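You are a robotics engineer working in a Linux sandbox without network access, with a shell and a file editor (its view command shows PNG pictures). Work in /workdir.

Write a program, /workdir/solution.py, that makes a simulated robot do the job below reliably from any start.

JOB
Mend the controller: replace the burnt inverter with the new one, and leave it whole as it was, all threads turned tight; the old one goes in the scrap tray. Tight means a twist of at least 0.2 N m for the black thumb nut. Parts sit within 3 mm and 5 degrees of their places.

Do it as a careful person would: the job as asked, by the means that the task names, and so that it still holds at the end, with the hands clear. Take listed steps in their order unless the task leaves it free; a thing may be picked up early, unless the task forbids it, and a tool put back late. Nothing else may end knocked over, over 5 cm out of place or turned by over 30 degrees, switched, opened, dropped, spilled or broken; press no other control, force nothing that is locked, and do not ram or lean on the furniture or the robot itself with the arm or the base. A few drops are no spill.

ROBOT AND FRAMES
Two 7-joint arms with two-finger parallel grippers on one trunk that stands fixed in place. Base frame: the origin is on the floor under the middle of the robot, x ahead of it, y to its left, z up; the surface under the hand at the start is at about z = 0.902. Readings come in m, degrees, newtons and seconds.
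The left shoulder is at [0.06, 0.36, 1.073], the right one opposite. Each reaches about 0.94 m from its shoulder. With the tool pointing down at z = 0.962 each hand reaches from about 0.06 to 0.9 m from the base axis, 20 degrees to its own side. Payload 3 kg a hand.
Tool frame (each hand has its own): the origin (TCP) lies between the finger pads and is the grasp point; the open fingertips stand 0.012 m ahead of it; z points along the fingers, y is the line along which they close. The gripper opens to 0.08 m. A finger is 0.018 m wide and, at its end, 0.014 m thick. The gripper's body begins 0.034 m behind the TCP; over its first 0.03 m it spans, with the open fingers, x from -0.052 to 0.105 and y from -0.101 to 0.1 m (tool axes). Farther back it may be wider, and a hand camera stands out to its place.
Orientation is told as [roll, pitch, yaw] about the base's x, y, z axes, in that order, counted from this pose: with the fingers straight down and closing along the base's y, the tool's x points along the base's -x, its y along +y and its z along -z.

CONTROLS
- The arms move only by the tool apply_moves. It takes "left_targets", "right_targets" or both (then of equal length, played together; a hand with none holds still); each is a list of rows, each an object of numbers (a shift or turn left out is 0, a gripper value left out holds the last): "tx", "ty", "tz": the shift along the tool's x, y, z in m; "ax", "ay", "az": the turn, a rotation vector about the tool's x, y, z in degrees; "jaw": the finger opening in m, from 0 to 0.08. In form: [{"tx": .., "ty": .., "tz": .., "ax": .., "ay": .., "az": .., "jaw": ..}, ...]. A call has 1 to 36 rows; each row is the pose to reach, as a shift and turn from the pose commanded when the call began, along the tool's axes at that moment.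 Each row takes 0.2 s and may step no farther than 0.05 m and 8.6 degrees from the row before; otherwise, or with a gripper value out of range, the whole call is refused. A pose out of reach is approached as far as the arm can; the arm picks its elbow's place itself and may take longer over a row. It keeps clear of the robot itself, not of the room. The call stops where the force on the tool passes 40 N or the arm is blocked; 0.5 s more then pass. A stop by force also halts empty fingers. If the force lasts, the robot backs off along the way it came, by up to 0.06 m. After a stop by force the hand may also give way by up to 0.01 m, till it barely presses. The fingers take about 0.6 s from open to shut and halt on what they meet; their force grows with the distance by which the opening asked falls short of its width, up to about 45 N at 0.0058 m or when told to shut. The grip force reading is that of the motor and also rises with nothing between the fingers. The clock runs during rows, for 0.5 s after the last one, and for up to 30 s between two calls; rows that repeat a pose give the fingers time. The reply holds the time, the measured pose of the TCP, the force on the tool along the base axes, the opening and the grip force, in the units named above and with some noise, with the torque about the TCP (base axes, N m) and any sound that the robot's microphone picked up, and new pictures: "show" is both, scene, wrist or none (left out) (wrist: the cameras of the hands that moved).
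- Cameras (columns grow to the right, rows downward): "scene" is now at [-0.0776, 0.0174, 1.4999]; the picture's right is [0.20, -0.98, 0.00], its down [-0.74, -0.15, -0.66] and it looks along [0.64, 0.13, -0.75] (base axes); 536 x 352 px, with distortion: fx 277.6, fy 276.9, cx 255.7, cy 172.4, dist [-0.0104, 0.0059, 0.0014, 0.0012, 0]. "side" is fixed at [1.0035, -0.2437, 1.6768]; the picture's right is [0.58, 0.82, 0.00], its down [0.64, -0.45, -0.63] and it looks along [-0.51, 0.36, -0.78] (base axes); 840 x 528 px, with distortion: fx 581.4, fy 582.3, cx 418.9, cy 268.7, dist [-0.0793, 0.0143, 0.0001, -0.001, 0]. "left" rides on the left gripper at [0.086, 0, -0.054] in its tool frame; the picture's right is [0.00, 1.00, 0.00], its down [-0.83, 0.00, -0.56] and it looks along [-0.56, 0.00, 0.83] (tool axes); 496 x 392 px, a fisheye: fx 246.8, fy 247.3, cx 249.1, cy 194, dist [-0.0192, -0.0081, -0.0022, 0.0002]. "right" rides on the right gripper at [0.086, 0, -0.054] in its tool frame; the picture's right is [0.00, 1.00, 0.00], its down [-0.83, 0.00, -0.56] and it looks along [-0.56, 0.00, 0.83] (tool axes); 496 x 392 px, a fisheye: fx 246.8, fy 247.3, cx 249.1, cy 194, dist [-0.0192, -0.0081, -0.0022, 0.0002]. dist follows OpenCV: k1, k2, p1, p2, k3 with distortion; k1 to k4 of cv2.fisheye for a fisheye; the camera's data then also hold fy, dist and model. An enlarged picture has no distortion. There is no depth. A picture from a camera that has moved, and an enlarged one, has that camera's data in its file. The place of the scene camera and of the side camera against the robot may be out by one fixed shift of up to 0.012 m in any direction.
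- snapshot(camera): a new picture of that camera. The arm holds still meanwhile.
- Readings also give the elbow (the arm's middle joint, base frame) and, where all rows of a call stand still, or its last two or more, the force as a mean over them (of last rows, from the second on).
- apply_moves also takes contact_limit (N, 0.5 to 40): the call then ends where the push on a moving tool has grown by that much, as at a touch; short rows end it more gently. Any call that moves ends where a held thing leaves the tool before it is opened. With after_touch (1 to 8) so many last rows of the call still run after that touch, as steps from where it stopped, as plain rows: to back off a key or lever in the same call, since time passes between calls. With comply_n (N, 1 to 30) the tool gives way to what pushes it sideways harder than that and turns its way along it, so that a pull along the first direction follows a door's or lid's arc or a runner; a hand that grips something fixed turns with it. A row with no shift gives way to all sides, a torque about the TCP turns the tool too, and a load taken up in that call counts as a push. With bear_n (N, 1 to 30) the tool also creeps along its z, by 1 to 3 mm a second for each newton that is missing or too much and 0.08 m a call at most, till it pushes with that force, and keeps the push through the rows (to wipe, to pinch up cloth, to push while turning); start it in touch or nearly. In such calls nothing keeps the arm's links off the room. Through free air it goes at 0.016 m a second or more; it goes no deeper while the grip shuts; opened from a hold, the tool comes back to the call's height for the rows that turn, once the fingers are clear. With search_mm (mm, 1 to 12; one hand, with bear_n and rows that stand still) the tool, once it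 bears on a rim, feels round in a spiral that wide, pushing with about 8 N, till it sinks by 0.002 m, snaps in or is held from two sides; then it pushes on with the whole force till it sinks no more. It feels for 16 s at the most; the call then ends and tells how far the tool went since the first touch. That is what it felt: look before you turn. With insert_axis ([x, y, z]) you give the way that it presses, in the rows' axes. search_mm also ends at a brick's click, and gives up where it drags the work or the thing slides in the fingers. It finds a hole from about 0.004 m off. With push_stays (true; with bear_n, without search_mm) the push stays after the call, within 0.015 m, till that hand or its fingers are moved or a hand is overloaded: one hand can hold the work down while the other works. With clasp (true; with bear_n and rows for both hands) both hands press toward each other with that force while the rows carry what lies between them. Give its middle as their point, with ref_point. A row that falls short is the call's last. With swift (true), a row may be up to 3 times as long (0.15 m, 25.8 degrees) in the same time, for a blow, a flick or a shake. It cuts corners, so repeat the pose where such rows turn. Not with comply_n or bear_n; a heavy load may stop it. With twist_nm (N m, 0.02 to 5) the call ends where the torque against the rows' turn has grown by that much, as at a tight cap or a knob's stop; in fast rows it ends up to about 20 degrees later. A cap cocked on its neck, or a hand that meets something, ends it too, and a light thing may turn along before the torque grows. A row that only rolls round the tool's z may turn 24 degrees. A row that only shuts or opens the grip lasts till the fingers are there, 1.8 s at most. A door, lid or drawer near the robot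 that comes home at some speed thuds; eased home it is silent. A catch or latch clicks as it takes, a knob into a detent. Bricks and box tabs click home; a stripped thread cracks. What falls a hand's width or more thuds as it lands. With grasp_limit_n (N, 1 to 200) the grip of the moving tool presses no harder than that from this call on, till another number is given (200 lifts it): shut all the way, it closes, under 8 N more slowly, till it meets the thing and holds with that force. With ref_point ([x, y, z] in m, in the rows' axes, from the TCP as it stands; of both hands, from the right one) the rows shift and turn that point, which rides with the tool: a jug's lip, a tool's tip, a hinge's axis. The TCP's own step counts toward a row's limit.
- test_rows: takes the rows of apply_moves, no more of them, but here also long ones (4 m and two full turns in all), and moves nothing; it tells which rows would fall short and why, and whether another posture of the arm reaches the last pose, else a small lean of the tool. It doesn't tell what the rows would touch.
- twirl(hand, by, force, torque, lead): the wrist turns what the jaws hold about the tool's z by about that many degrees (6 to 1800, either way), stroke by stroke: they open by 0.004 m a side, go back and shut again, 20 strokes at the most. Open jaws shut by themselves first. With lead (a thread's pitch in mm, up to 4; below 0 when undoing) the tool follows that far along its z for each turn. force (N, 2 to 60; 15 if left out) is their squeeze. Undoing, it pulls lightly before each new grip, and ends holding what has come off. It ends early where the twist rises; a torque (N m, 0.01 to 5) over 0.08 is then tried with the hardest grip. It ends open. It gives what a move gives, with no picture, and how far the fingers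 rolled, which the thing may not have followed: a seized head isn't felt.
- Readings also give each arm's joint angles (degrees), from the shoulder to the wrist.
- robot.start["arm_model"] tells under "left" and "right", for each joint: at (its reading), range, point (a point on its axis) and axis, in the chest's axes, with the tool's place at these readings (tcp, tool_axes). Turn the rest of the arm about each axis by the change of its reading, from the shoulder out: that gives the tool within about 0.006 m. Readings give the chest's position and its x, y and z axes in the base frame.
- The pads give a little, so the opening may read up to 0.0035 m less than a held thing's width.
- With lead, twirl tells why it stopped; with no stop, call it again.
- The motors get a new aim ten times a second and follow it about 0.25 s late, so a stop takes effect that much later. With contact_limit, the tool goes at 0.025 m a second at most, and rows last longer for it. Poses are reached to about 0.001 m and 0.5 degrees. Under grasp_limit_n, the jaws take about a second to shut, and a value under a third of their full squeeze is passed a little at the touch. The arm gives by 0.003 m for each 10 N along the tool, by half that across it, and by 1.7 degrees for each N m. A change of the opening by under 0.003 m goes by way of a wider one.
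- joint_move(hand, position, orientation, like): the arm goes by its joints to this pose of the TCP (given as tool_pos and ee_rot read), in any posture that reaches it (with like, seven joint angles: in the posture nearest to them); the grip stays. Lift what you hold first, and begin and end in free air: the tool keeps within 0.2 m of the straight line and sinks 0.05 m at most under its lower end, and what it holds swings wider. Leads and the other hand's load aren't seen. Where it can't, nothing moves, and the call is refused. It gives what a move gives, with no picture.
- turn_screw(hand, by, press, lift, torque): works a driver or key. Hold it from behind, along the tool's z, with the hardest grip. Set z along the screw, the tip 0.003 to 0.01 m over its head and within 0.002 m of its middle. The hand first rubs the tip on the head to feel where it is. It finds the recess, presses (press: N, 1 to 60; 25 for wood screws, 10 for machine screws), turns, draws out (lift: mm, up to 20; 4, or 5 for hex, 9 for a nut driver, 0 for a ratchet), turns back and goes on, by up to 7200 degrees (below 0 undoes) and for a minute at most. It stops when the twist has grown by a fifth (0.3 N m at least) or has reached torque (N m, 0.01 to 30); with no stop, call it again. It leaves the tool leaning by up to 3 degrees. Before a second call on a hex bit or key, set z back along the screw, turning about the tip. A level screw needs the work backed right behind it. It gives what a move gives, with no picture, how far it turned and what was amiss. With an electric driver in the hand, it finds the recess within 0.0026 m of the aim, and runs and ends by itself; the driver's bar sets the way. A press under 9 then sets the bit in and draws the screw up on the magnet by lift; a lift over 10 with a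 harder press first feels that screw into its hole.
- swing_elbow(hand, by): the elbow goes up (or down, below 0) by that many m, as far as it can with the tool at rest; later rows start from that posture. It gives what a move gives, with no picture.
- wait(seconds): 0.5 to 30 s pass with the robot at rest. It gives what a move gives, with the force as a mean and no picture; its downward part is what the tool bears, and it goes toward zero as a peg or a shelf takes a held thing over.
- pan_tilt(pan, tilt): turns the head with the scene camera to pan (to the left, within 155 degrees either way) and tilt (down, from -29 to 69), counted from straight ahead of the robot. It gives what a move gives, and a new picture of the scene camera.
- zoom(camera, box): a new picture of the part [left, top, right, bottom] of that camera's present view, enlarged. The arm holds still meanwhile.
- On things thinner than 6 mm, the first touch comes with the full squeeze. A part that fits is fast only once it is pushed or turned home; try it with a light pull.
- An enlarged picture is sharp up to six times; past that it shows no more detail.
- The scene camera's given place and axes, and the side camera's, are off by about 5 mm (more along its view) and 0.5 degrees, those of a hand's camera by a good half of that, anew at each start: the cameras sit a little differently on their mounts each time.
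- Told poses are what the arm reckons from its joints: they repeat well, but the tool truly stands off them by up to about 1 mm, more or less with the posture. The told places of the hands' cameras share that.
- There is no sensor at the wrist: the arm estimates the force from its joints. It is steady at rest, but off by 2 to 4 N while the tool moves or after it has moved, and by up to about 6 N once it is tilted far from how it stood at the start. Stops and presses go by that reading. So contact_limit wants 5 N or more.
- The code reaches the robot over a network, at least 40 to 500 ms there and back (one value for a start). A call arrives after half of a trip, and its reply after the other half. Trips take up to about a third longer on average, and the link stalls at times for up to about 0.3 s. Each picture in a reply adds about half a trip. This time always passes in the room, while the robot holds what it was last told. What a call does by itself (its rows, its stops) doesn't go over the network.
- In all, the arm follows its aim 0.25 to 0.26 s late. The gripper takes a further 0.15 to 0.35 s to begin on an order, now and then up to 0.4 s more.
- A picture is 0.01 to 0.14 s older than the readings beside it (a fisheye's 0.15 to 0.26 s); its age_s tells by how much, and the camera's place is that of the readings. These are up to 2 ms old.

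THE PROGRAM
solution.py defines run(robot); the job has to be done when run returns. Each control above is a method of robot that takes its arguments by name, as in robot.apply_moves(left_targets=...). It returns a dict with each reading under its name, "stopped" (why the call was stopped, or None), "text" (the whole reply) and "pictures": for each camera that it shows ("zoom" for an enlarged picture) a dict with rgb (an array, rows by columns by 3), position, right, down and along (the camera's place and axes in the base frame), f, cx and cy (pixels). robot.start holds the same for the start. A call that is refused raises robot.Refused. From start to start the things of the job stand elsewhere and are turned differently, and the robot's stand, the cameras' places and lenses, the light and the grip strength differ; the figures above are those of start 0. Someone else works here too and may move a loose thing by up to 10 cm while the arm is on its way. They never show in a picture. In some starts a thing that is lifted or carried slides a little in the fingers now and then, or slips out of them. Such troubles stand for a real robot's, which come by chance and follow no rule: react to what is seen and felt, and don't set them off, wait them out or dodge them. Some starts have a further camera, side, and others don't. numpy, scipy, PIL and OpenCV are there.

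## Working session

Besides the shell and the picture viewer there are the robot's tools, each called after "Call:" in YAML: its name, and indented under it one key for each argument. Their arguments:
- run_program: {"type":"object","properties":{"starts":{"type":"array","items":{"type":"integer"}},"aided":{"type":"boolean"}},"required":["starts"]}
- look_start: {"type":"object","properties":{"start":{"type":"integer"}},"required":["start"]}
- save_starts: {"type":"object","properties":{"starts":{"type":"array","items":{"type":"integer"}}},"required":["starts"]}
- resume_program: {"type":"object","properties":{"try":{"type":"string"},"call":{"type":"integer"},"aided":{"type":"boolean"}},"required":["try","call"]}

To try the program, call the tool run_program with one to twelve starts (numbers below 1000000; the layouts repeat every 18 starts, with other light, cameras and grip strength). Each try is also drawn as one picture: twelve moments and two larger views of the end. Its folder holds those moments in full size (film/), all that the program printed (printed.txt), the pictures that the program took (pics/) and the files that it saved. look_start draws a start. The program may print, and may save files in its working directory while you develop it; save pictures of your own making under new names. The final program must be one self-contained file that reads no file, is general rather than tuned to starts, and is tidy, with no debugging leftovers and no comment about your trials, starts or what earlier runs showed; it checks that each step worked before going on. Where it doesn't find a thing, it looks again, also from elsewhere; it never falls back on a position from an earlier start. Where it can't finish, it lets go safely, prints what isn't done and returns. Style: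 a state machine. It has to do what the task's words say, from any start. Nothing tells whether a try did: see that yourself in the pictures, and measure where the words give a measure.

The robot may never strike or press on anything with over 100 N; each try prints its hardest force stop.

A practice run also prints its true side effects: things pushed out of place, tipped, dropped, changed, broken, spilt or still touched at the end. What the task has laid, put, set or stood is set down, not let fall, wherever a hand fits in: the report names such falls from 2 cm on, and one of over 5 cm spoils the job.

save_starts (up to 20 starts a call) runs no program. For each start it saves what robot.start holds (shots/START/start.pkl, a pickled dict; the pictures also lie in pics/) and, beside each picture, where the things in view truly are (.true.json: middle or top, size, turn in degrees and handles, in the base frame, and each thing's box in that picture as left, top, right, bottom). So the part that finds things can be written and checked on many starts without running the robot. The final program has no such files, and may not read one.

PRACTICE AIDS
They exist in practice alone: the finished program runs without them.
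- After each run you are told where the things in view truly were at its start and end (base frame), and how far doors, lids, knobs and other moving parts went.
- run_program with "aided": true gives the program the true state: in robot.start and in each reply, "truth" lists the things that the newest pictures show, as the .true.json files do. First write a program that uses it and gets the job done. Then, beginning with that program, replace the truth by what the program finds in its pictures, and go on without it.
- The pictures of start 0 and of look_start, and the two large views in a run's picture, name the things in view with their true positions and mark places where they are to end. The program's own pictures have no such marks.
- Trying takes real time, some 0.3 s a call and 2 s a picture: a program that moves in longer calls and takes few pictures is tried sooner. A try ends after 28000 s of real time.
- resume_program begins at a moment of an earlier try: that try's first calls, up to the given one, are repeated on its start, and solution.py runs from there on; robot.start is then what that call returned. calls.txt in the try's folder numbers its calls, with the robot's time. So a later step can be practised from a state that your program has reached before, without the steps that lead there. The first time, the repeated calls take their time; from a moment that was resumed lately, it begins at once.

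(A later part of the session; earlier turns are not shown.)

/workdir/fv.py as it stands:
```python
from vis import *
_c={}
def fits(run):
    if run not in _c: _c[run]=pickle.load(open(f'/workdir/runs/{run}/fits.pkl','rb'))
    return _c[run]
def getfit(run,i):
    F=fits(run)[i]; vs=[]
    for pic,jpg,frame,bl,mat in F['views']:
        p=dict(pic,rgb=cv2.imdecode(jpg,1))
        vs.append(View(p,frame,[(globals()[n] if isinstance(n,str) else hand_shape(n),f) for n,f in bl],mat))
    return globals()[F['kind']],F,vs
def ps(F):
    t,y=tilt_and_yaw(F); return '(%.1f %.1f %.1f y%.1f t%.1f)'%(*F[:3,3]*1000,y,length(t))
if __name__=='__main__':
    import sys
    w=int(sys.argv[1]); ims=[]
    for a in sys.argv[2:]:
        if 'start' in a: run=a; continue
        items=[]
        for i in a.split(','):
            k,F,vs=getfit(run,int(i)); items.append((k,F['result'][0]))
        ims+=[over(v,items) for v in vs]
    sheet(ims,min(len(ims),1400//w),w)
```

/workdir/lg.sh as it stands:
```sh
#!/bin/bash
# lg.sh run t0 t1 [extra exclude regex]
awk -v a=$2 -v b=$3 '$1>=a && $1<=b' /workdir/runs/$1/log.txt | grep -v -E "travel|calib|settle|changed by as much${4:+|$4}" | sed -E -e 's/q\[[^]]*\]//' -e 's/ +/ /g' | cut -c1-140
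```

```bash
cd /workdir && sed -n 271,520p src/f_job.py
```

```text
    def shift_controller(self, goal):
        """Eases the controller along the bench by its cover or, while it is open, by a stud."""
        handle, target = (self.cover, goal @ self.cover.seat) if self.cover.seated else (self.base, goal)
        plans = [Plan(arm.stretch(handle.pose @ grip.frame) + grip.cost / 50, arm, grip, target)
                 for arm, grip in itertools.product(self.arms, handle.kind.grips)
                 if abs(arm.roll(target @ grip.frame)) < 120
                 and arm.has_room(handle.pose @ grip.frame, opening_for(grip), self.bench.obstacles())]
        if not plans:
            raise Trouble("no hand finds room at the controller")
        _, arm, grip, _ = min(plans, key=lambda plan: plan.cost)
        self.other(arm).park()
        self.locate(arm, handle, handle.pose @ grip.frame)
        self.reach_round(arm, handle.pose @ grip.frame, opening_for(grip))
        arm.jaws(0)
        tool = target @ grip.frame
        tool[2, 3] = arm.pose[2, 3]
        arm.move(shifted(arm.pose, UP * 2 * MM), shifted(tool, UP * 2 * MM), tool, step=3 * MM)
        arm.let_go()
        self.drawn_by += goal[:3, 3] - self.base.at
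        for nut in self.nuts:
            if not nut.seated and nut.known and self.on_stud(nut):
                nut.pose = goal @ inverse(self.base.pose) @ nut.pose
        self.base.pose = goal
        self.locate(arm, handle, tool)

    def check_home(self, arm, part):
        """Measures a part and the controller in the same views."""
        part.pose = part.home
        views = self.close_views(arm, arm.pose, part.at, part.kind.radius + 30 * MM, [part, self.base])
        if self.refit(part, part.home, views, 3):
            for view in views:
                view.blockers.append((part.kind, part.pose))
            self.refit(self.base, self.base.pose, views, 2)
            if self.sits_right(part):
                part.seated = True
                return
        raise Trouble(f"the {part.name} does not sit in its place")

    def slip_on(self, arm, goal, above, within, push=6):
        """Lowers the load from just above its goal till it is nearly there, trying round about if need be."""
        arm.travel(goal @ inverse(arm.load_pose))
        if not arm.measure_load(arm.load.kind.likeness):
            raise Trouble(f"the {arm.load.name} is not seen in the fingers as it should be")
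        arm.travel(goal @ inverse(arm.load_pose))
        arm.lower(shifted(goal, UP * above) @ inverse(arm.load_pose))
        for offset in ((0, 0), *disc(3.2, sides=6)):
            arm.measure_load(0.4)       # down here a stud may be in the way
            tool = goal @ pose(np.append(offset, 0) * MM) @ inverse(arm.load_pose)
            arm.settle(shifted(tool, UP * above), 0.3 * MM)
            if arm.push_down(tool, within, push):
                return
            arm.move(shifted(tool, UP * above))
        raise Trouble(f"the {arm.load.name} does not go into its place")

    # the inverters

    def tell_modules(self):
        """Sees which inverter is the burnt one, and which way the sound one's label reads."""
        arm = self.handiest(self.base.at)
        self.other(arm).park()
        tools = [self.base.pose @ tool_pose(UP * 0.14, yaw, lean) for yaw in (90, -90) for lean in (0, 15, 30)]
        views = self.locate(arm, self.base, min(tools, key=arm.strain))
        scorch = [likeness(BURNT, self.base.pose @ seat, 1, views) for seat in SOCKETS]
        if abs(scorch[0] - scorch[1]) < 0.2:
            raise Trouble("it is not clear which inverter is burnt")
        self.burnt.seat, self.sound.seat = SOCKETS if scorch[0] > scorch[1] else SOCKETS[::-1]
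        self.spare.seat = self.burnt.seat
        self.burnt.seated = self.sound.seated = True
        self.lettering = label_patch(views[0], self.sound.pose)

    def plan_pull(self, bench, module):
        """The arm and grip for an inverter, and the other hand's hold on a stud, well apart; or None."""
        base = module.carrier.pose
        high_grips = [grip for grip in module.kind.grips if hand_shape(55).bottom(grip.frame) > -12 * MM]
        pulls = Planner(bench, module, itertools.product(self.arms, high_grips)).holds(module.pose)
        holds = [tool_pose(np.array([end * STUD_X, 0, STUD_TOP - 11]) * MM, yaw, lean)
                 for end in (1, -1) for yaw in range(0, 360, 15) for lean in (-50, -40, -30, 30, 40, 50)]
        options = []
        for helper in self.arms:
            easy = [(helper.strain(base @ hold), hold) for hold in holds]
            easy = [(strain, hold, helper.skeleton(base @ hold)) for strain, hold in easy if strain < np.inf]
            for pull in (pull for pull in pulls if pull.arm is not helper):
                tool = module.pose @ pull.grip.frame
                bones = np.vstack([pull.arm.skeleton(stop) for stop in (tool, pull.arm.raised(tool))])
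                gaps = [(distance.cdist(bones, others).min(), strain, hold) for strain, hold, others in easy]
                options += [(pull.cost + strain / 2 - 30 * gap, pull, hold)
                            for gap, strain, hold in gaps if gap > Arm.GAP]
        for _, pull, hold in sorted(options, key=lambda option: option[0]):
            beside = [(hand_shape(55), shifted(module.pose @ pull.grip.frame, UP * rise)) for rise in (0, 0.03, 0.06)]
            if self.other(pull.arm).has_room(base @ hold, self.STUD_OPENING, bench.obstacles(), beside):
                return pull.arm, pull.grip, hold
        return None

    def tray_places(self):
        floor = [place(self.tray.pose, np.array([x, 0, -13]) * MM) for x in (0, 20, -20)]
        return [BURNT.resting(BURNT.rests[0], spot, yaw) for spot in floor for yaw in range(0, 360, 30)]

    def plan_scrap(self, arm, must=False):
        holds = [Plan(0, arm, Grip(inverse(arm.load_pose), arm.width), arm.pose @ arm.load_pose)]
        plan = Planner(self.bench, self.burnt, []).carry(holds, self.tray_places())
        if must and not plan:
            raise Trouble("the scrap tray is out of reach")
        return plan

    def in_tray(self, thing):
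        return (abs(place(inverse(self.tray.pose), thing.at)) < np.array([58, 48, 18]) * MM).all()

    def plug_in(self, arm):
        socket = self.spare.home
        views = self.close_views(arm, socket @ inverse(arm.load_pose), socket[:3, 3] - UP * 12 * MM, 0.06, [self.base])
        if not self.refit(self.base, self.base.pose, views, 3):
            raise Trouble("the controller is not where it was")
        self.slip_on(arm, self.spare.home, above=14 * MM, within=4.5 * MM, push=self.PLUG_PUSH)

    # the thumb nuts

    def on_stud(self, nut):
        height = nut.at[2] - nut.home[2, 3]
        return apart(nut.pose, nut.home) < 10 * MM and -8 * MM < height < 12 * MM and nut.pose[2, 2] > 0.9

    def nut_tool(self, arm, nut, way):
        """The upright grasp on two corners of a nut from which a stroke in this way begins."""
        yaw = arm.middle_yaw(nut.at) - way * self.STROKE / 2
        height = max(0.0, nut.home[2, 3] - nut.at[2]) + 8 * MM
        return tool_pose(nut.at + UP * height, yaw + wrap(heading(nut.pose[:, 0]) - yaw, 30))

    def locate_nut(self, arm, nut, tool):
        """Measures the cover and a nut on its stud in the same views."""
        views = self.close_views(arm, tool, nut.at, 40 * MM, [self.base, self.cover, nut])
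        offset = inverse(self.cover.pose) @ nut.pose
        if not (self.refit(self.cover, self.cover.pose, views, 3)
                and self.refit(nut, self.cover.pose @ offset, views, 2) and self.on_stud(nut)):
            raise Trouble("the nut is not where it was")

    def reach_nut(self, nut, way):
        arm = self.handiest(nut.at)
        self.other(arm).park()
        nut.unseat()
        self.locate_nut(arm, nut, self.nut_tool(arm, nut, way))
        self.reach_round(arm, self.nut_tool(arm, nut, way), self.NUT_OPENING + 5 * MM)
        return arm

    def stroke(self, arm, back, turn, rise, grip):
        """Opens, rolls back, grips, and turns; angles count anticlockwise from above."""
        rows = [row(STILL, jaw=self.NUT_OPENING)] * bool(back)
        rows += [row((0, 0, 0, 0, 0, -yaw)) for yaw in rolls(0, back)]
        rows += [row((0, 0, 0, 0, 0, -back), jaw=0.0)]
        rows += [row((0, 0, -rise * (yaw - back) / turn, 0, 0, -yaw)) for yaw in rolls(back, back + turn)]
        arm.play(rows, grasp_limit_n=grip)
        if abs(arm.width - 24.5 * MM) > 3 * MM:
            raise Trouble("the fingers did not close on the nut")

    def grip_hard(self, arm):
        """Grips a nut hard and presses on it, so that the controller does not turn along."""
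        unloaded = arm.force()
        self.stroke(arm, 0, 0, 0, FULL_GRIP)
        return arm.press(18, unloaded)

    def unscrew(self, nut):
        """Ends with the nut in the hand, above its stud."""
        arm = self.reach_nut(nut, 1)
        lead = self.PITCH * self.STROKE / 360
        pressed = self.grip_hard(arm)
        arm.play([row((0, 0, 0, 0, 0, -yaw)) for yaw in range(6, 91, 6)])
        arm.ease_off(pressed)
        self.stroke(arm, -90, self.STROKE, lead, self.LIGHT_GRIP)
        to_go = self.THREAD - max(0.0, nut.at[2] - nut.home[2, 3] - 1.5 * MM)
        for strokes, rise in ((int(to_go / lead), lead), (2, 0), (2, 0)):
            for _ in range(strokes):
                self.stroke(arm, -self.STROKE, self.STROKE, rise, self.LIGHT_GRIP)
            if self.comes_free(arm, nut):
                arm.seize(nut, NUT.grips[0])
                arm.rise()
                return arm
        raise Trouble("the nut does not come off its stud")

    def cover_in_sight(self, arm, nut):
        """Where the cover seems to be, from the hand that holds a nut; it may have turned about that."""
        blockers = self.bench.solids(but=[self.cover, self.base, nut]) + [(NUT, arm.pose @ inverse(NUT.grips[0].frame))]
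        views = arm.zoom((nut.at + self.cover.at) / 2, 0.07, blockers)
        turned = [level(nut.at, yaw) @ shifted(self.cover.pose, -nut.at) for yaw in (-18, -12, -6, 6)]
        return best_fit(COVER, around(self.cover.pose, 7 * MM) + turned, views, (3, 3, 0, 0, 0, 3))[0]

    def comes_free(self, arm, nut):
        """Lifts a nut a little; if the cover is felt or seen to follow, lowers it again."""
        arm.jaws(0)
        start, before = arm.pose, self.cover_in_sight(arm, nut)
        held_fast = arm.move(shifted(start, UP * 8 * MM), step=MM, touch=6)
        if not held_fast and apart(before, self.cover_in_sight(arm, nut)) < 2 * MM:
            return True
        arm.move(start, step=2 * MM, touch=8)
        return False

    def start_nut(self, nut):
        """Slips a nut over its stud's tip, down to the thread."""
        arm, goal = self.take(nut, [nut.home @ level((0, 0, 0), yaw) for yaw in CORNERS])
        tip = shifted(nut.home, UP * 11 * MM)
        views = self.close_views(arm, shifted(goal, UP * 0.045) @ inverse(arm.load_pose), tip[:3, 3], 35 * MM,
                                 [self.base, self.cover])
        if not self.refit(self.cover, self.cover.pose, views, 2):
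            raise Trouble("the controller is not where it was")
        tip, match = fit_edges(STUD, shifted(nut.home, UP * 11 * MM), views, (0.6, 0.6, 0.4, 0, 0, 0))
        goal[:3, 3] = tip[:3, 3] - UP * 4 * MM
        self.slip_on(arm, goal, above=15 * MM, within=5 * MM, push=5)
        arm.let_go()

    def screw_down(self, nut):
        """Runs a nut down lightly to just over the cover, and then turns it tight."""
        arm = self.reach_nut(nut, -1)
        loose_turn = 360 * (nut.at[2] - nut.home[2, 3] - 0.9 * MM) / self.PITCH
        back = 0
        while loose_turn > 30:
            turn = min(self.STROKE, loose_turn)
            self.stroke(arm, back, -turn, -self.PITCH * turn / 360, self.LIGHT_GRIP)
            back, loose_turn = turn, loose_turn - turn
        tight = any(self.tighten(arm, nut, back) for back in (back, *[self.STROKE] * 3))
        arm.let_go()
        nut.pose = nut.home
        self.locate_nut(arm, nut, arm.pose)
        if not tight or nut.at[2] - nut.home[2, 3] > 1.5 * MM:
            raise Trouble("the nut is not tight on the cover")
        nut.seated = True

    def tighten(self, arm, nut, back):
        """One stroke in small steps with the hardest grip; tells whether the nut twice felt tight in it.

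        The lower twist has to do once the nut's corners wedge the pads apart, or the cover turns along.
        """
        arm.play([row(STILL, jaw=self.NUT_OPENING)] + [row((0, 0, 0, 0, 0, -yaw)) for yaw in rolls(0, back)])
        step = self.STROKE / 36
        untwisted = np.mean([arm.twist(roll) for roll in (-step, step) * 4])
        pressed = self.grip_hard(arm)
        cover, narrowest, twists, signs = self.cover_in_sight(arm, nut), arm.width, [0.0], 0
        while signs < 2 and len(twists) <= 36:
            twists.append(arm.twist(step, self.PITCH * step / 360) - untwisted)
            twist, narrowest = np.mean(twists[-2:]), min(narrowest, arm.width)
            if twist > self.TIGHT or twist > self.TIGHT_ENOUGH and (
                    arm.width > narrowest + 0.6 * MM or angle_between(cover, self.cover_in_sight(arm, nut)) > 2.5):
                signs += 1
        arm.ease_off(pressed)
        return signs == 2


def run(robot):
    Job(robot).run()
```

```bash
cd /workdir && cat runs/034_start127/printed.txt | cut -c1-200 | head -40; echo ------; cat runs/034_start128/printed.txt | cut -c1-200 | head -30; cat devtail.py
```

```text
take the cover off: the cover slipped out of the fingers
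plug the new inverter in: the cover slipped out of the fingers
plug the new inverter in: the cover slipped out of the fingers
plug the new inverter in: the new inverter cannot be gripped as it must be
put the cover on: the cover slipped out of the fingers
The controller is mended.
------
plug the new inverter in: the new inverter is not where it was
The controller is mended.


# ======== dev only
import builtins, pickle, time, traceback
_f = open('log.txt', 'w'); _J = {}; _FITS = []
np.set_printoptions(precision=2, suppress=True, linewidth=200)
def log(*a): builtins.print('%6.1f' % _J['link'].readings['time_s'] if 'link' in _J else '', *a, file=_f, flush=True)
def print(*a): log('##', *a); builtins.print(*a)
def _ps(F):
    if F is None: return 'None'
    t, y = tilt_and_yaw(F); return '(%.1f %.1f %.1f y%.1f t%.1f)' % (*F[:3, 3] * 1000, y, length(t))
def _ts(F): return _ps(F @ FINGERS_DOWN)
_KN = {id(v): k for k, v in list(globals().items()) if isinstance(v, Kind)}
_TN = dict(NUT='black thumb nut', COVER='blue controller cover', MODULE='inverter', BURNT='burnt inverter', TRAY='scrap tray', HOLDER='spares holder', BASE='motor controller base')
def _truth(kind, F):
    ts = [t for t in _J['link'].readings.get('truth') or [] if t['name'] == _TN.get(_KN[id(kind)])]
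    if not ts or F is None: return ''
    c = F[:3, 3] + (UP * .048 if kind is BASE else 0); t = min(ts, key=lambda t: length(c - t['centre']))
    return 'err %s yaw %s tilt %s' % ((c - t['centre']) * 1000, t['yaw'], t['tilt'])
def _wrap(cls, name, after):
    f = getattr(cls, name) if cls else globals()[name]
    def g(*a, **k):
        r = f(*a, **k); after(r, *a, **k); return r
    if cls: setattr(cls, name, g)
    else: globals()[name] = g
_wrap(Link, '__init__', lambda r, s, robot: _J.update(link=s))
def _call(r, s, c, **k):
    for l in r['text'].splitlines():
        if l.startswith('heard') or 'short' in l: log('   >>', l[:160])
    if c == 'swing_elbow': log('  elbow', k['hand'], r[k['hand'] + '_elbow'], r[k['hand'] + '_joint angles'])
    if r.get('stopped'): log('   stop:', r['stopped'][:90])
_wrap(Link, 'call', _call)
def _vi(r, s, picture, *a, **k): s.pic = {k: v for k, v in picture.items() if k != 'rgb'}
_wrap(View, '__init__', _vi)
def _bf(r, kind, guesses, views, spread):
    vs = []
    for v in views:
        if not hasattr(v, 'jpg'): v.jpg = cv2.imencode('.jpg', np.uint8(v.rgb), [cv2.IMWRITE_JPEG_QUALITY, 97, cv2.IMWRITE_JPEG_SAMPLING_FACTOR, cv2.IMWRITE_JPEG_SAMPLING_FACTOR_444])[1]
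        vs.append((v.pic, v.jpg, v.frame, [(_KN.get(id(s)) or round(2 * abs(s.prisms[7].corners[:, 1]).min() * 1000), f) for s, f in v.blockers], v.mat))
    log('   fit#%d' % len(_FITS), _KN[id(kind)], 'n%d v%d' % (len(guesses), len(views)), _ps(r[0]), 'like %.2f' % r[1], _truth(kind, r[0]) if r[0][2, 3] > .5 else '')
    _FITS.append(dict(kind=_KN[id(kind)], guesses=guesses, views=vs, spread=spread, result=r, truth=_J['link'].readings.get('truth')))
_wrap(None, 'best_fit', _bf)
def _st(a): return '%s %s q%s w%.1f F%s' % (a.name[0], _ts(a.pose), a.read('joint angles').round().astype(int), a.width * 1000, a.read('wrist_force'))
for _n in ('travel', 'lower', 'seize', 'let_go', 'press'): _wrap(Arm, _n, lambda r, a, *x, _n=_n, **k: log(' ', _n, _st(a)))
_wrap(Arm, 'settle', lambda r, a, g, *x: log('  settle', (a.pose - g)[:3, 3] * 1000, '%.1f' % angle_between(a.pose, g)))
_wrap(Arm, 'move', lambda r, a, *g, **k: k.get('touch') and k['touch'] != 7 and log('  touch', r, _st(a), 'dz %.1f' % ((a.pose - g[-1])[2, 3] * 1000)))
_wrap(Arm, 'calibrate', lambda r, a: log('  calib', a.name, '%.2f' % a.mount_match, (a.mount - a.lens.frame)[:3, 3] * 1000))
_wrap(Arm, 'measure_load', lambda r, a, *x: log('  load', r, a.load_pose[:3, 3] * 1000, _ps(a.pose @ a.load_pose), _truth(a.load.kind, a.pose @ a.load_pose)))
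_wrap(Job, 'comes_free', lambda r, j, a, *x: log('  free', r))
_wrap(Arm, 'lift_elbow', lambda r, a: a.link.readings['text'].startswith('x') and log(''))
def _pl(r, a, rows, **k):
    if len(rows) == 1 and abs(rows[0]['az']) > 1:
        ts = [t for t in a.link.readings.get('truth') or [] if t['name'] == 'black thumb nut']; b = [t['yaw'] for t in a.link.readings.get('truth') or [] if 'cover' in t['name']]
        _J.setdefault('T', []).append('%.1f/%d/%.2f/%s/%s' % (a.width * 1000, a.read('wrist_force')[2], a.read('moment')[2], ts and int(min(ts, key=lambda t: length(a.pose[:3, 3] - t['centre']))['yaw']), b and int(b[0])))
_wrap(Arm, 'play', _pl)
_wrap(Job, 'tighten', lambda r, j, a, *x: log('  tighten', r, len(_J['T']), 'T%.2f' % np.mean([float(t.split('/')[2]) for t in _J['T'][:8]]), *_J.pop('T')[-9 if r else -2:]))
_wrap(Job, 'stroke', lambda r, j, a, *x: log('  stroke', _st(a)))
_wrap(None, 'likeness', lambda r, k, f, m, v: m == 1 and log('  scorch %.2f' % r))
_wrap(None, 'reads_same_way', lambda r, *a: log('  label same', r))
def run(robot):
    t = time.process_time(); job = Job(robot)
    for k, (f, nx) in list(job.machine.items()):
        def g(k=k, f=f): pickle.dump((job.bench.bare, job.bench.top, job.bench.clutter, [(t.seated, t.loose_pose, t.seat) for t in job.bench.things]), open('bench%d.pkl' % list(State).index(k), 'ab')); log('STATE', k.value, 'cpu %.0f' % (time.process_time() - t)); f()
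        job.machine[k] = (g, nx)
    try:
        if 'prepare' in globals(): prepare(job)
        job.run()
    except Exception: print(traceback.format_exc()[-900:])
    log('END cpu %.0f' % (time.process_time() - t))
    pickle.dump(_FITS, open('fits.pkl', 'wb'))
```

```bash
cd /workdir && grep -n -E "STATE|##" runs/034_start127/log.txt; ./lg.sh 034_start127 0 99999 'stroke|touch' | awk '/STATE plug/{p=1} /STATE put the cover/{p=0} p' | grep -v -E "fit#" | head -120
```

```text
1:   0.0 STATE find the things cpu 0
36:  76.1 STATE bring the controller within reach cpu 26
37:  76.1 STATE take the nuts off cpu 26
113: 339.4 STATE take the cover off cpu 33
123: 366.1 ## take the cover off: the cover slipped out of the fingers
124: 366.1 STATE clear the hands and look again cpu 34
160: 434.6 STATE take the cover off cpu 40
180: 472.5 STATE pull the burnt inverter cpu 43
210: 549.0 STATE put the burnt inverter in the scrap tray cpu 56
232: 583.9 STATE plug the new inverter in cpu 64
356: 814.9 ## plug the new inverter in: the cover slipped out of the fingers
357: 814.9 STATE clear the hands and look again cpu 83
393: 883.1 STATE plug the new inverter in cpu 90
403: 901.1 ## plug the new inverter in: the cover slipped out of the fingers
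404: 901.1 STATE clear the hands and look again cpu 92
440: 968.0 STATE plug the new inverter in cpu 99
593:1251.1 ## plug the new inverter in: the new inverter cannot be gripped as it must be
594:1251.1 STATE clear the hands and look again cpu 123
630:1319.9 STATE plug the new inverter in cpu 131
689:1465.1 STATE put the cover on cpu 167
699:1490.5 ## put the cover on: the cover slipped out of the fingers
700:1490.5 STATE clear the hands and look again cpu 169
732:1562.5 STATE put the cover on cpu 175
762:1618.4 STATE do the nuts up tight cpu 180
868:1968.9 STATE leave the controller in its place cpu 193
870:1975.8 ## The controller is mended.
 583.9 STATE plug the new inverter in cpu 64
 601.1 lower l (590.3 241.4 948.3 y-89.7 t0.1) w71.5 F[1.2 0.8 0.6]
 606.3 seize l (589.4 241.5 949.2 y-90.2 t0.4) w57.8 F[ 0.5 -0.1 0.7]
 610.4 load True [-0.92 0.05 21.08] (590.5 239.0 1038.8 y90.5 t0.7) 
 616.0 lower l (590.4 241.1 957.1 y-90.2 t0.6) w57.8 F[ 0.3 0.9 -0.9]
 622.9 let_go l (589.5 241.1 1023.4 y-90.2 t0.4) w70.8 F[ 0.8 0.7 -0.1]
 637.4 lower l (589.4 240.8 949.7 y-90.1 t0.2) w70.8 F[-0.5 -0.2 -0.6]
 639.1 seize l (589.4 240.8 949.8 y-90.1 t0.2) w57.8 F[-0.7 -0.4 -0.7]
 643.2 load True [-0.6 0.06 21.57] (590.3 239.7 1038.7 y90.0 t0.2) 
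 649.0 lower l (590.3 240.5 957.5 y-90.1 t0.4) w57.8 F[ 1.3 0. -1.4]
 655.7 let_go l (589.6 240.3 1023.1 y-90.1 t0.1) w70.8 F[1.9 0.2 0.6]
 670.1 lower l (589.4 239.8 949.5 y-89.6 t0.2) w70.8 F[ 1.6 -0.6 -0.7]
 671.8 seize l (589.3 239.8 949.6 y-89.6 t0.4) w57.8 F[ 1.5 0.6 -0.8]
 675.9 load True [-0.44 0.14 21.49] (590.0 240.0 1037.9 y89.5 t0.5) 
 681.7 lower l (590.2 240.3 957.7 y-89.6 t0.4) w57.8 F[0.8 0. 0.2]
 688.4 let_go l (589.8 240.7 1023.3 y-89.6 t0.3) w70.8 F[-0.4 1.5 1.7]
 702.6 lower l (588.9 240.3 949.8 y-90.2 t0.4) w70.8 F[ 0.7 -0.3 0.8]
 706.6 seize l (589.4 240.1 949.0 y-90.2 t0.5) w57.8 F[-1.7 1. 2.8]
 710.8 load True [-0.14 0.24 20.78] (590.9 240.4 1039.2 y90.1 t0.7) 
 716.5 lower l (589.9 240.0 956.7 y-90.2 t0.3) w57.8 F[ 0.2 1.3 -0.2]
 722.7 let_go l (589.6 240.4 1023.4 y-90.2 t0.9) w70.8 F[0.6 1.7 1.2]
 736.8 lower l (588.4 239.7 949.2 y-90.2 t0.1) w70.8 F[ 0.9 1.4 -1.4]
 739.7 seize l (589.3 239.5 949.5 y-89.8 t0.5) w57.8 F[0.2 1. 0.2]
 743.8 load True [ 0.01 0.25 21.22] (589.9 240.2 1039.2 y90.1 t0.4) 
 749.6 lower l (591.0 239.5 956.8 y-90.2 t0.2) w57.8 F[ 0.8 -0.2 0.3]
 756.0 let_go l (589.7 239.6 1023.0 y-90.2 t0.5) w70.8 F[-1.2 1.7 -1.2]
 770.4 lower l (589.7 239.5 948.9 y-90.7 t0.1) w70.8 F[0.8 1.1 0.7]
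 775.8 seize l (589.7 239.5 949.0 y-90.2 t0.1) w57.8 F[ 1.4 2.3 -0.5]
 780.0 load True [-0.33 0.03 20.91] (589.6 239.5 1039.0 y89.7 t0.2) 
 785.7 lower l (590.6 240.5 957.0 y-89.7 t0.1) w57.8 F[ 0.9 1.2 -1.8]
 792.6 let_go l (589.7 240.7 1023.4 y-90.0 t0.3) w70.8 F[ 0.7 1.3 -0.4]
 807.0 lower l (590.0 240.0 948.5 y-90.3 t0.2) w70.8 F[ 1.3 1.3 -1.1]
 812.1 seize l (590.1 241.2 948.8 y-89.7 t0.2) w57.8 F[-0.1 1.6 0.3]
 814.9 stop: stopped in row 11 (left hand): the held thing left the tool; the commanded pose is now the
 814.9 ## plug the new inverter in: the cover slipped out of the fingers
 814.9 STATE clear the hands and look again cpu 83
 817.6 let_go l (589.9 241.0 1074.7 y-89.7 t0.1) w13.0 F[ 0.9 0.1 -0.4]
 883.1 STATE plug the new inverter in cpu 90
 896.1 lower l (581.9 239.2 948.8 y-87.0 t0.1) w71.0 F[0.7 0.4 1.1]
 897.8 seize l (581.8 239.1 948.9 y-86.6 t0.1) w57.8 F[-0.5 0.6 0.9]
 901.1 stop: stopped in row 12 (left hand): the held thing left the tool; the commanded pose is now the
 901.1 ## plug the new inverter in: the cover slipped out of the fingers
 901.1 STATE clear the hands and look again cpu 92
 903.9 let_go l (581.0 238.8 1080.7 y-86.6 t0.4) w13.0 F[0.3 1. 0.3]
 968.0 STATE plug the new inverter in cpu 99
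 980.5 lower l (587.2 239.2 949.1 y-82.5 t0.3) w71.0 F[ 0.4 0.5 -0.3]
 984.5 seize l (587.0 240.2 948.8 y-82.5 t0.4) w57.8 F[ 0.8 -0.8 -0.1]
 991.1 load True [-1.06 0.1 20.83] (731.3 289.6 1039.5 y179.6 t0.3) 
 996.8 lower l (729.2 290.2 957.1 y0.5 t0.1) w57.8 F[ 0.7 -0.5 -1.5]
1003.5 let_go l (728.9 289.4 1023.1 y0.0 t0.4) w70.8 F[ 0.9 -0.2 1.4]
1017.6 lower l (728.3 289.3 948.1 y-0.5 t0.5) w70.8 F[1.5 0.3 0.1]
1022.8 seize l (729.0 288.9 948.5 y-0.1 t0.8) w57.8 F[0.3 0. 2.5]
1026.9 load True [-0.76 0.13 20.76] (731.4 290.0 1038.8 y179.7 t0.8) 
1032.7 lower l (729.1 289.6 956.8 y0.4 t0.2) w57.8 F[ 0.3 0. -1.6]
1039.4 let_go l (728.8 289.7 1023.5 y0.4 t0.7) w70.8 F[ 0.8 0.4 -0.9]
1053.6 lower l (729.5 290.0 949.3 y-0.0 t0.4) w70.8 F[ 0.1 0.4 -0.4]
1055.2 seize l (729.4 290.0 949.3 y-0.0 t0.4) w57.8 F[-1.3 1.4 2. ]
1059.4 load True [-0.31 0. 21.52] (730.2 289.5 1038.5 y-179.7 t0.7) 
1065.2 lower l (729.4 290.0 957.6 y-0.0 t0.6) w57.8 F[ 0.1 0.6 -1.5]
1072.2 let_go l (728.9 290.3 1023.4 y-0.6 t0.3) w70.8 F[ 2. 0.1 -0.1]
1086.4 lower l (728.9 290.2 949.3 y-0.5 t0.5) w70.8 F[-1. 1. -0.1]
1088.1 seize l (728.8 290.5 949.5 y-0.2 t0.5) w57.8 F[-3.4 0.9 1.9]
1092.2 load True [-0.68 0.19 21.78] (731.0 289.6 1038.3 y179.8 t0.3) 
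1097.9 lower l (729.0 290.4 957.8 y-0.1 t0.1) w57.8 F[ 0.3 0.8 -1.2]
1104.6 let_go l (728.8 289.8 1023.7 y0.3 t0.4) w70.8 F[1.2 0.2 0. ]
1118.8 lower l (729.3 290.5 949.0 y-0.2 t0.4) w70.8 F[ 0.1 0.9 -0.4]
1124.1 seize l (728.5 289.4 949.3 y0.0 t0.2) w57.8 F[-1.5 0.2 0.6]
1128.3 load True [-1.1 0.11 21.28] (731.5 289.7 1038.8 y-179.9 t0.3) 
1133.9 lower l (728.6 289.7 957.0 y0.0 t0.2) w57.8 F[ 0.7 1.5 -0.4]
1140.9 let_go l (728.2 289.9 1023.1 y-0.1 t0.1) w70.8 F[0.6 1.8 0.2]
1155.4 lower l (729.4 290.0 949.4 y0.3 t0.2) w70.8 F[ 1.2 1.1 -0.9]
1160.1 seize l (728.8 290.0 948.5 y0.1 t0.1) w57.8 F[0.2 1.4 0.3]
1164.2 load True [-0.66 0. 20.59] (731.0 290.0 1039.5 y-180.0 t0.4) 
1169.9 lower l (729.3 290.1 956.6 y-0.2 t0.3) w57.8 F[ 2.2 0.5 -2.1]
1176.6 let_go l (729.0 289.9 1023.3 y-0.2 t0.1) w70.8 F[0.7 1.1 0.6]
1190.8 lower l (729.6 290.0 949.3 y-0.6 t0.2) w70.8 F[ 0.7 -0.1 0.2]
1196.1 seize l (729.0 290.6 949.9 y-0.5 t0.6) w57.8 F[ 0.7 1.6 -0.5]
1200.2 load True [-0.56 0.1 21.72] (731.0 289.7 1038.4 y-180.0 t0.3) 
1206.0 lower l (729.2 290.2 957.7 y0.0 t0.4) w57.8 F[0. 0.8 0.5]
1212.5 let_go l (730.0 290.0 1023.6 y0.0 t0.5) w70.8 F[ 0.3 0.6 -1.7]
1227.2 lower l (729.5 290.4 949.0 y-0.1 t0.1) w70.8 F[1.1 1.3 0.1]
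1231.2 seize l (729.3 289.7 949.0 y-0.1 t0.2) w57.8 F[ 0.1 -0.6 -2.2]
1235.3 load True [-0.98 0.06 21.3 ] (731.0 289.9 1038.6 y-179.9 t0.3) 
1241.0 lower l (728.6 290.0 957.4 y-0.1 t0.4) w57.8 F[-0.1 0.9 -2.7]
1247.8 let_go l (729.0 290.3 1023.3 y-0.2 t0.4) w70.8 F[1.1 0.9 1.1]
1251.1 ## plug the new inverter in: the new inverter cannot be gripped as it must be
1251.1 STATE clear the hands and look again cpu 123
1255.0 let_go l (728.8 289.9 1043.5 y-0.2 t0.4) w79.8 F[1.2 0.5 1.6]
1319.9 STATE plug the new inverter in cpu 131
1326.9 elbow right [0.2949, -0.2808, 1.286] [8.5, 36.4, 32.0, 75.6, -19.2, 73.3, -15.1]
1336.0 lower r (639.6 -49.0 971.1 y56.0 t0.1) w21.4 F[-0.1 0.9 -0.9]
1346.4 let_go r (649.0 -52.9 1023.5 y55.9 t0.4) w20.8 F[ 0. 0.7 -1.6]
1370.3 label same True
1390.6 lower r (730.2 142.2 939.2 y169.9 t44.6) w28.8 F[-1.8 -2. -3.3]
1395.2 seize r (729.8 142.3 939.4 y169.8 t44.3) w15.6 F[-1.9 -2.8 -4.1]
1401.2 load True [-6.84 0.04 18.89] (549.2 -39.5 1030.6 y59.6 t3.4) 
1406.7 lower r (541.6 -34.7 947.3 y150.3 t48.2) w15.6 F[-1.1 -1.5 -3.8]
1414.2 let_go r (528.6 -27.6 1024.8 y150.4 t48.2) w28.6 F[-2.2 0.3 -4.5]
1420.1 label same True
1428.0 lower r (553.4 -41.8 942.0 y60.3 t0.1) w50.6 F[ 0.1 0.4 -0.3]
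1433.0 seize r (552.4 -41.6 941.0 y60.3 t0.1) w37.3 F[-0.2 -0.7 -1.3]
1442.7 load True [-0.37 -0.08 18.35] (669.1 -20.4 1032.9 y59.8 t1.2) 
1448.3 lower r (668.4 -21.3 980.0 y59.4 t1.5) w37.3 F[ 0. 0.2 -2. ]
1448.3 load True [-0.25 -0.12 18.22] (668.7 -20.7 961.8 y59.2 t0.7) 
1456.5 >> heard: snap
1460.7 let_go r (668.9 -21.5 1013.2 y59.4 t1.0) w50.3 F[ 0.8 0.4 -1.7]
```

```bash
cd /workdir && cat t19.py; cat mock.py | head -60; cat t20.py; ls runs/034_start127 | head -30
```

```text
from t12 import *
import sys
def loadall(f):
    o=[]; h=open(f,'rb')
    while True:
        try: o.append(pickle.load(h))
        except EOFError: return o
def rest(run,k,i):
    J=restore(run,k); B=J.bench; B.bare,B.top,B.clutter,ts=loadall(f'runs/{run}/bench{k}.pkl')[i]
    for t,s in zip(B.things,ts): t.seated,t.loose_pose,t.seat=s
    return J
if __name__=='__main__':
  ims=[]
  for i in range(4):
    J=rest('033_start121',6,i); print(ps(J.spare.pose),why(J,J.spare)); ims.append(chartim(J.bench))
  cv2.imwrite('v/m.png',np.hstack(ims[:2])[...,::-1])
from fv import *
import json
class R:
    def __init__(s,i): s.start=pickle.load(open(f'/workdir/shots/{i}/start.pkl','rb'))
def truth(i):
    T={}
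    for f in glob.glob(f'/workdir/shots/{i}/**/*.true.json',recursive=True):
        d=json.load(open(f)); d=d if isinstance(d,list) else d.get('things',d)
        for t in d: T[t['name']]=t
    return T
def restore(run,k):
    J=Job(R(int(run.split('start')[1])%18)); B=J.bench
    B.bare,B.top,B.clutter,ts=pickle.load(open(f'/workdir/runs/{run}/bench{k}.pkl','rb'))
    for t,s in zip(B.things,ts): t.seated,t.loose_pose,t.seat=s
    return J
def chartim(B):
    H=np.zeros(B.top.shape); np.maximum.at(H.ravel(),B.look_up(np.arange(H.size).reshape(H.shape),B.clutter),B.clutter[:,2]-.902)
    return cv2.resize(np.uint8(np.dstack([np.where(H>0,60+H*2200,0),B.bare*120,B.top*80+(B.relief()[...,2]-.902)*1700]))[::-1,::-1],None,fx=2,fy=2,interpolation=0)
from t19 import *
cv2.setNumThreads(1)
def opened(r):
    J=restore(r,2); p,d=J.plan_take(J.cover,J.arms,(),J.work_spots())
    sh=J.work_spots()+list(place(p.goal, [(x, 0, 0) for x in both_ways(0, 0.055)]))
    for n in J.nuts:
        a=J.handiest(n.at); q=Planner(J.bench,n,[]).aside([Plan(0,a,NUT.grips[0],n.pose)],NUT.rests[:1],n.at+.15*(a.shoulder-n.at),sh); n.seated=False; n.pose=q.goal
    p2,d=J.plan_take(J.cover,J.arms,(),J.work_spots()); J.cover.seated=False; J.cover.pose=p2.goal
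    K=restore(r,5); s=min(SOCKETS,key=lambda s:apart(J.base.pose@s,K.base.pose@K.burnt.seat))
    J.burnt.seat=J.spare.seat=s; J.sound.seat=SOCKETS[s is SOCKETS[0]]; J.burnt.seated=J.sound.seated=True
    return J
def one(r):
    J=opened(r); o=[]
    pl=J.plan_pull(J.bench,J.burnt); o.append('PULLFAIL' if not pl else 'pull %s %.0f help %.0f'%(pl[0].name[0],np.degrees(np.arcsin(pl[1].frame[2,0])),np.degrees(np.arcsin(pl[2][2,0]))))
    J.burnt.seated=False
    o.append(chain2(J,J.spare,lambda:[J.spare.home])); J.spare.seated=True
    o.append(chain2(J,J.cover,lambda:[J.cover.home])); J.cover.seated=True
    for t in J.nuts: o.append(chain2(J,t,lambda:[t.home@level((0,0,0),y) for y in CORNERS])); t.seated=True
    return '%2d %s'%(int(r.split('start')[1])%18,' // '.join(o))
if __name__=='__main__':
  with Pool(2) as p:
    for l in p.imap(one,[RUNS[k] for k in sorted(RUNS)]): print(l.replace(' t0','').replace('  0s',''),flush=True)
bench0.pkl
bench1.pkl
bench10.pkl
bench2.pkl
bench3.pkl
bench4.pkl
bench5.pkl
bench6.pkl
bench7.pkl
bench8.pkl
bench9.pkl
calls.txt
film
film.png
fits.pkl
log.txt
pics
printed.txt
solution.py
```

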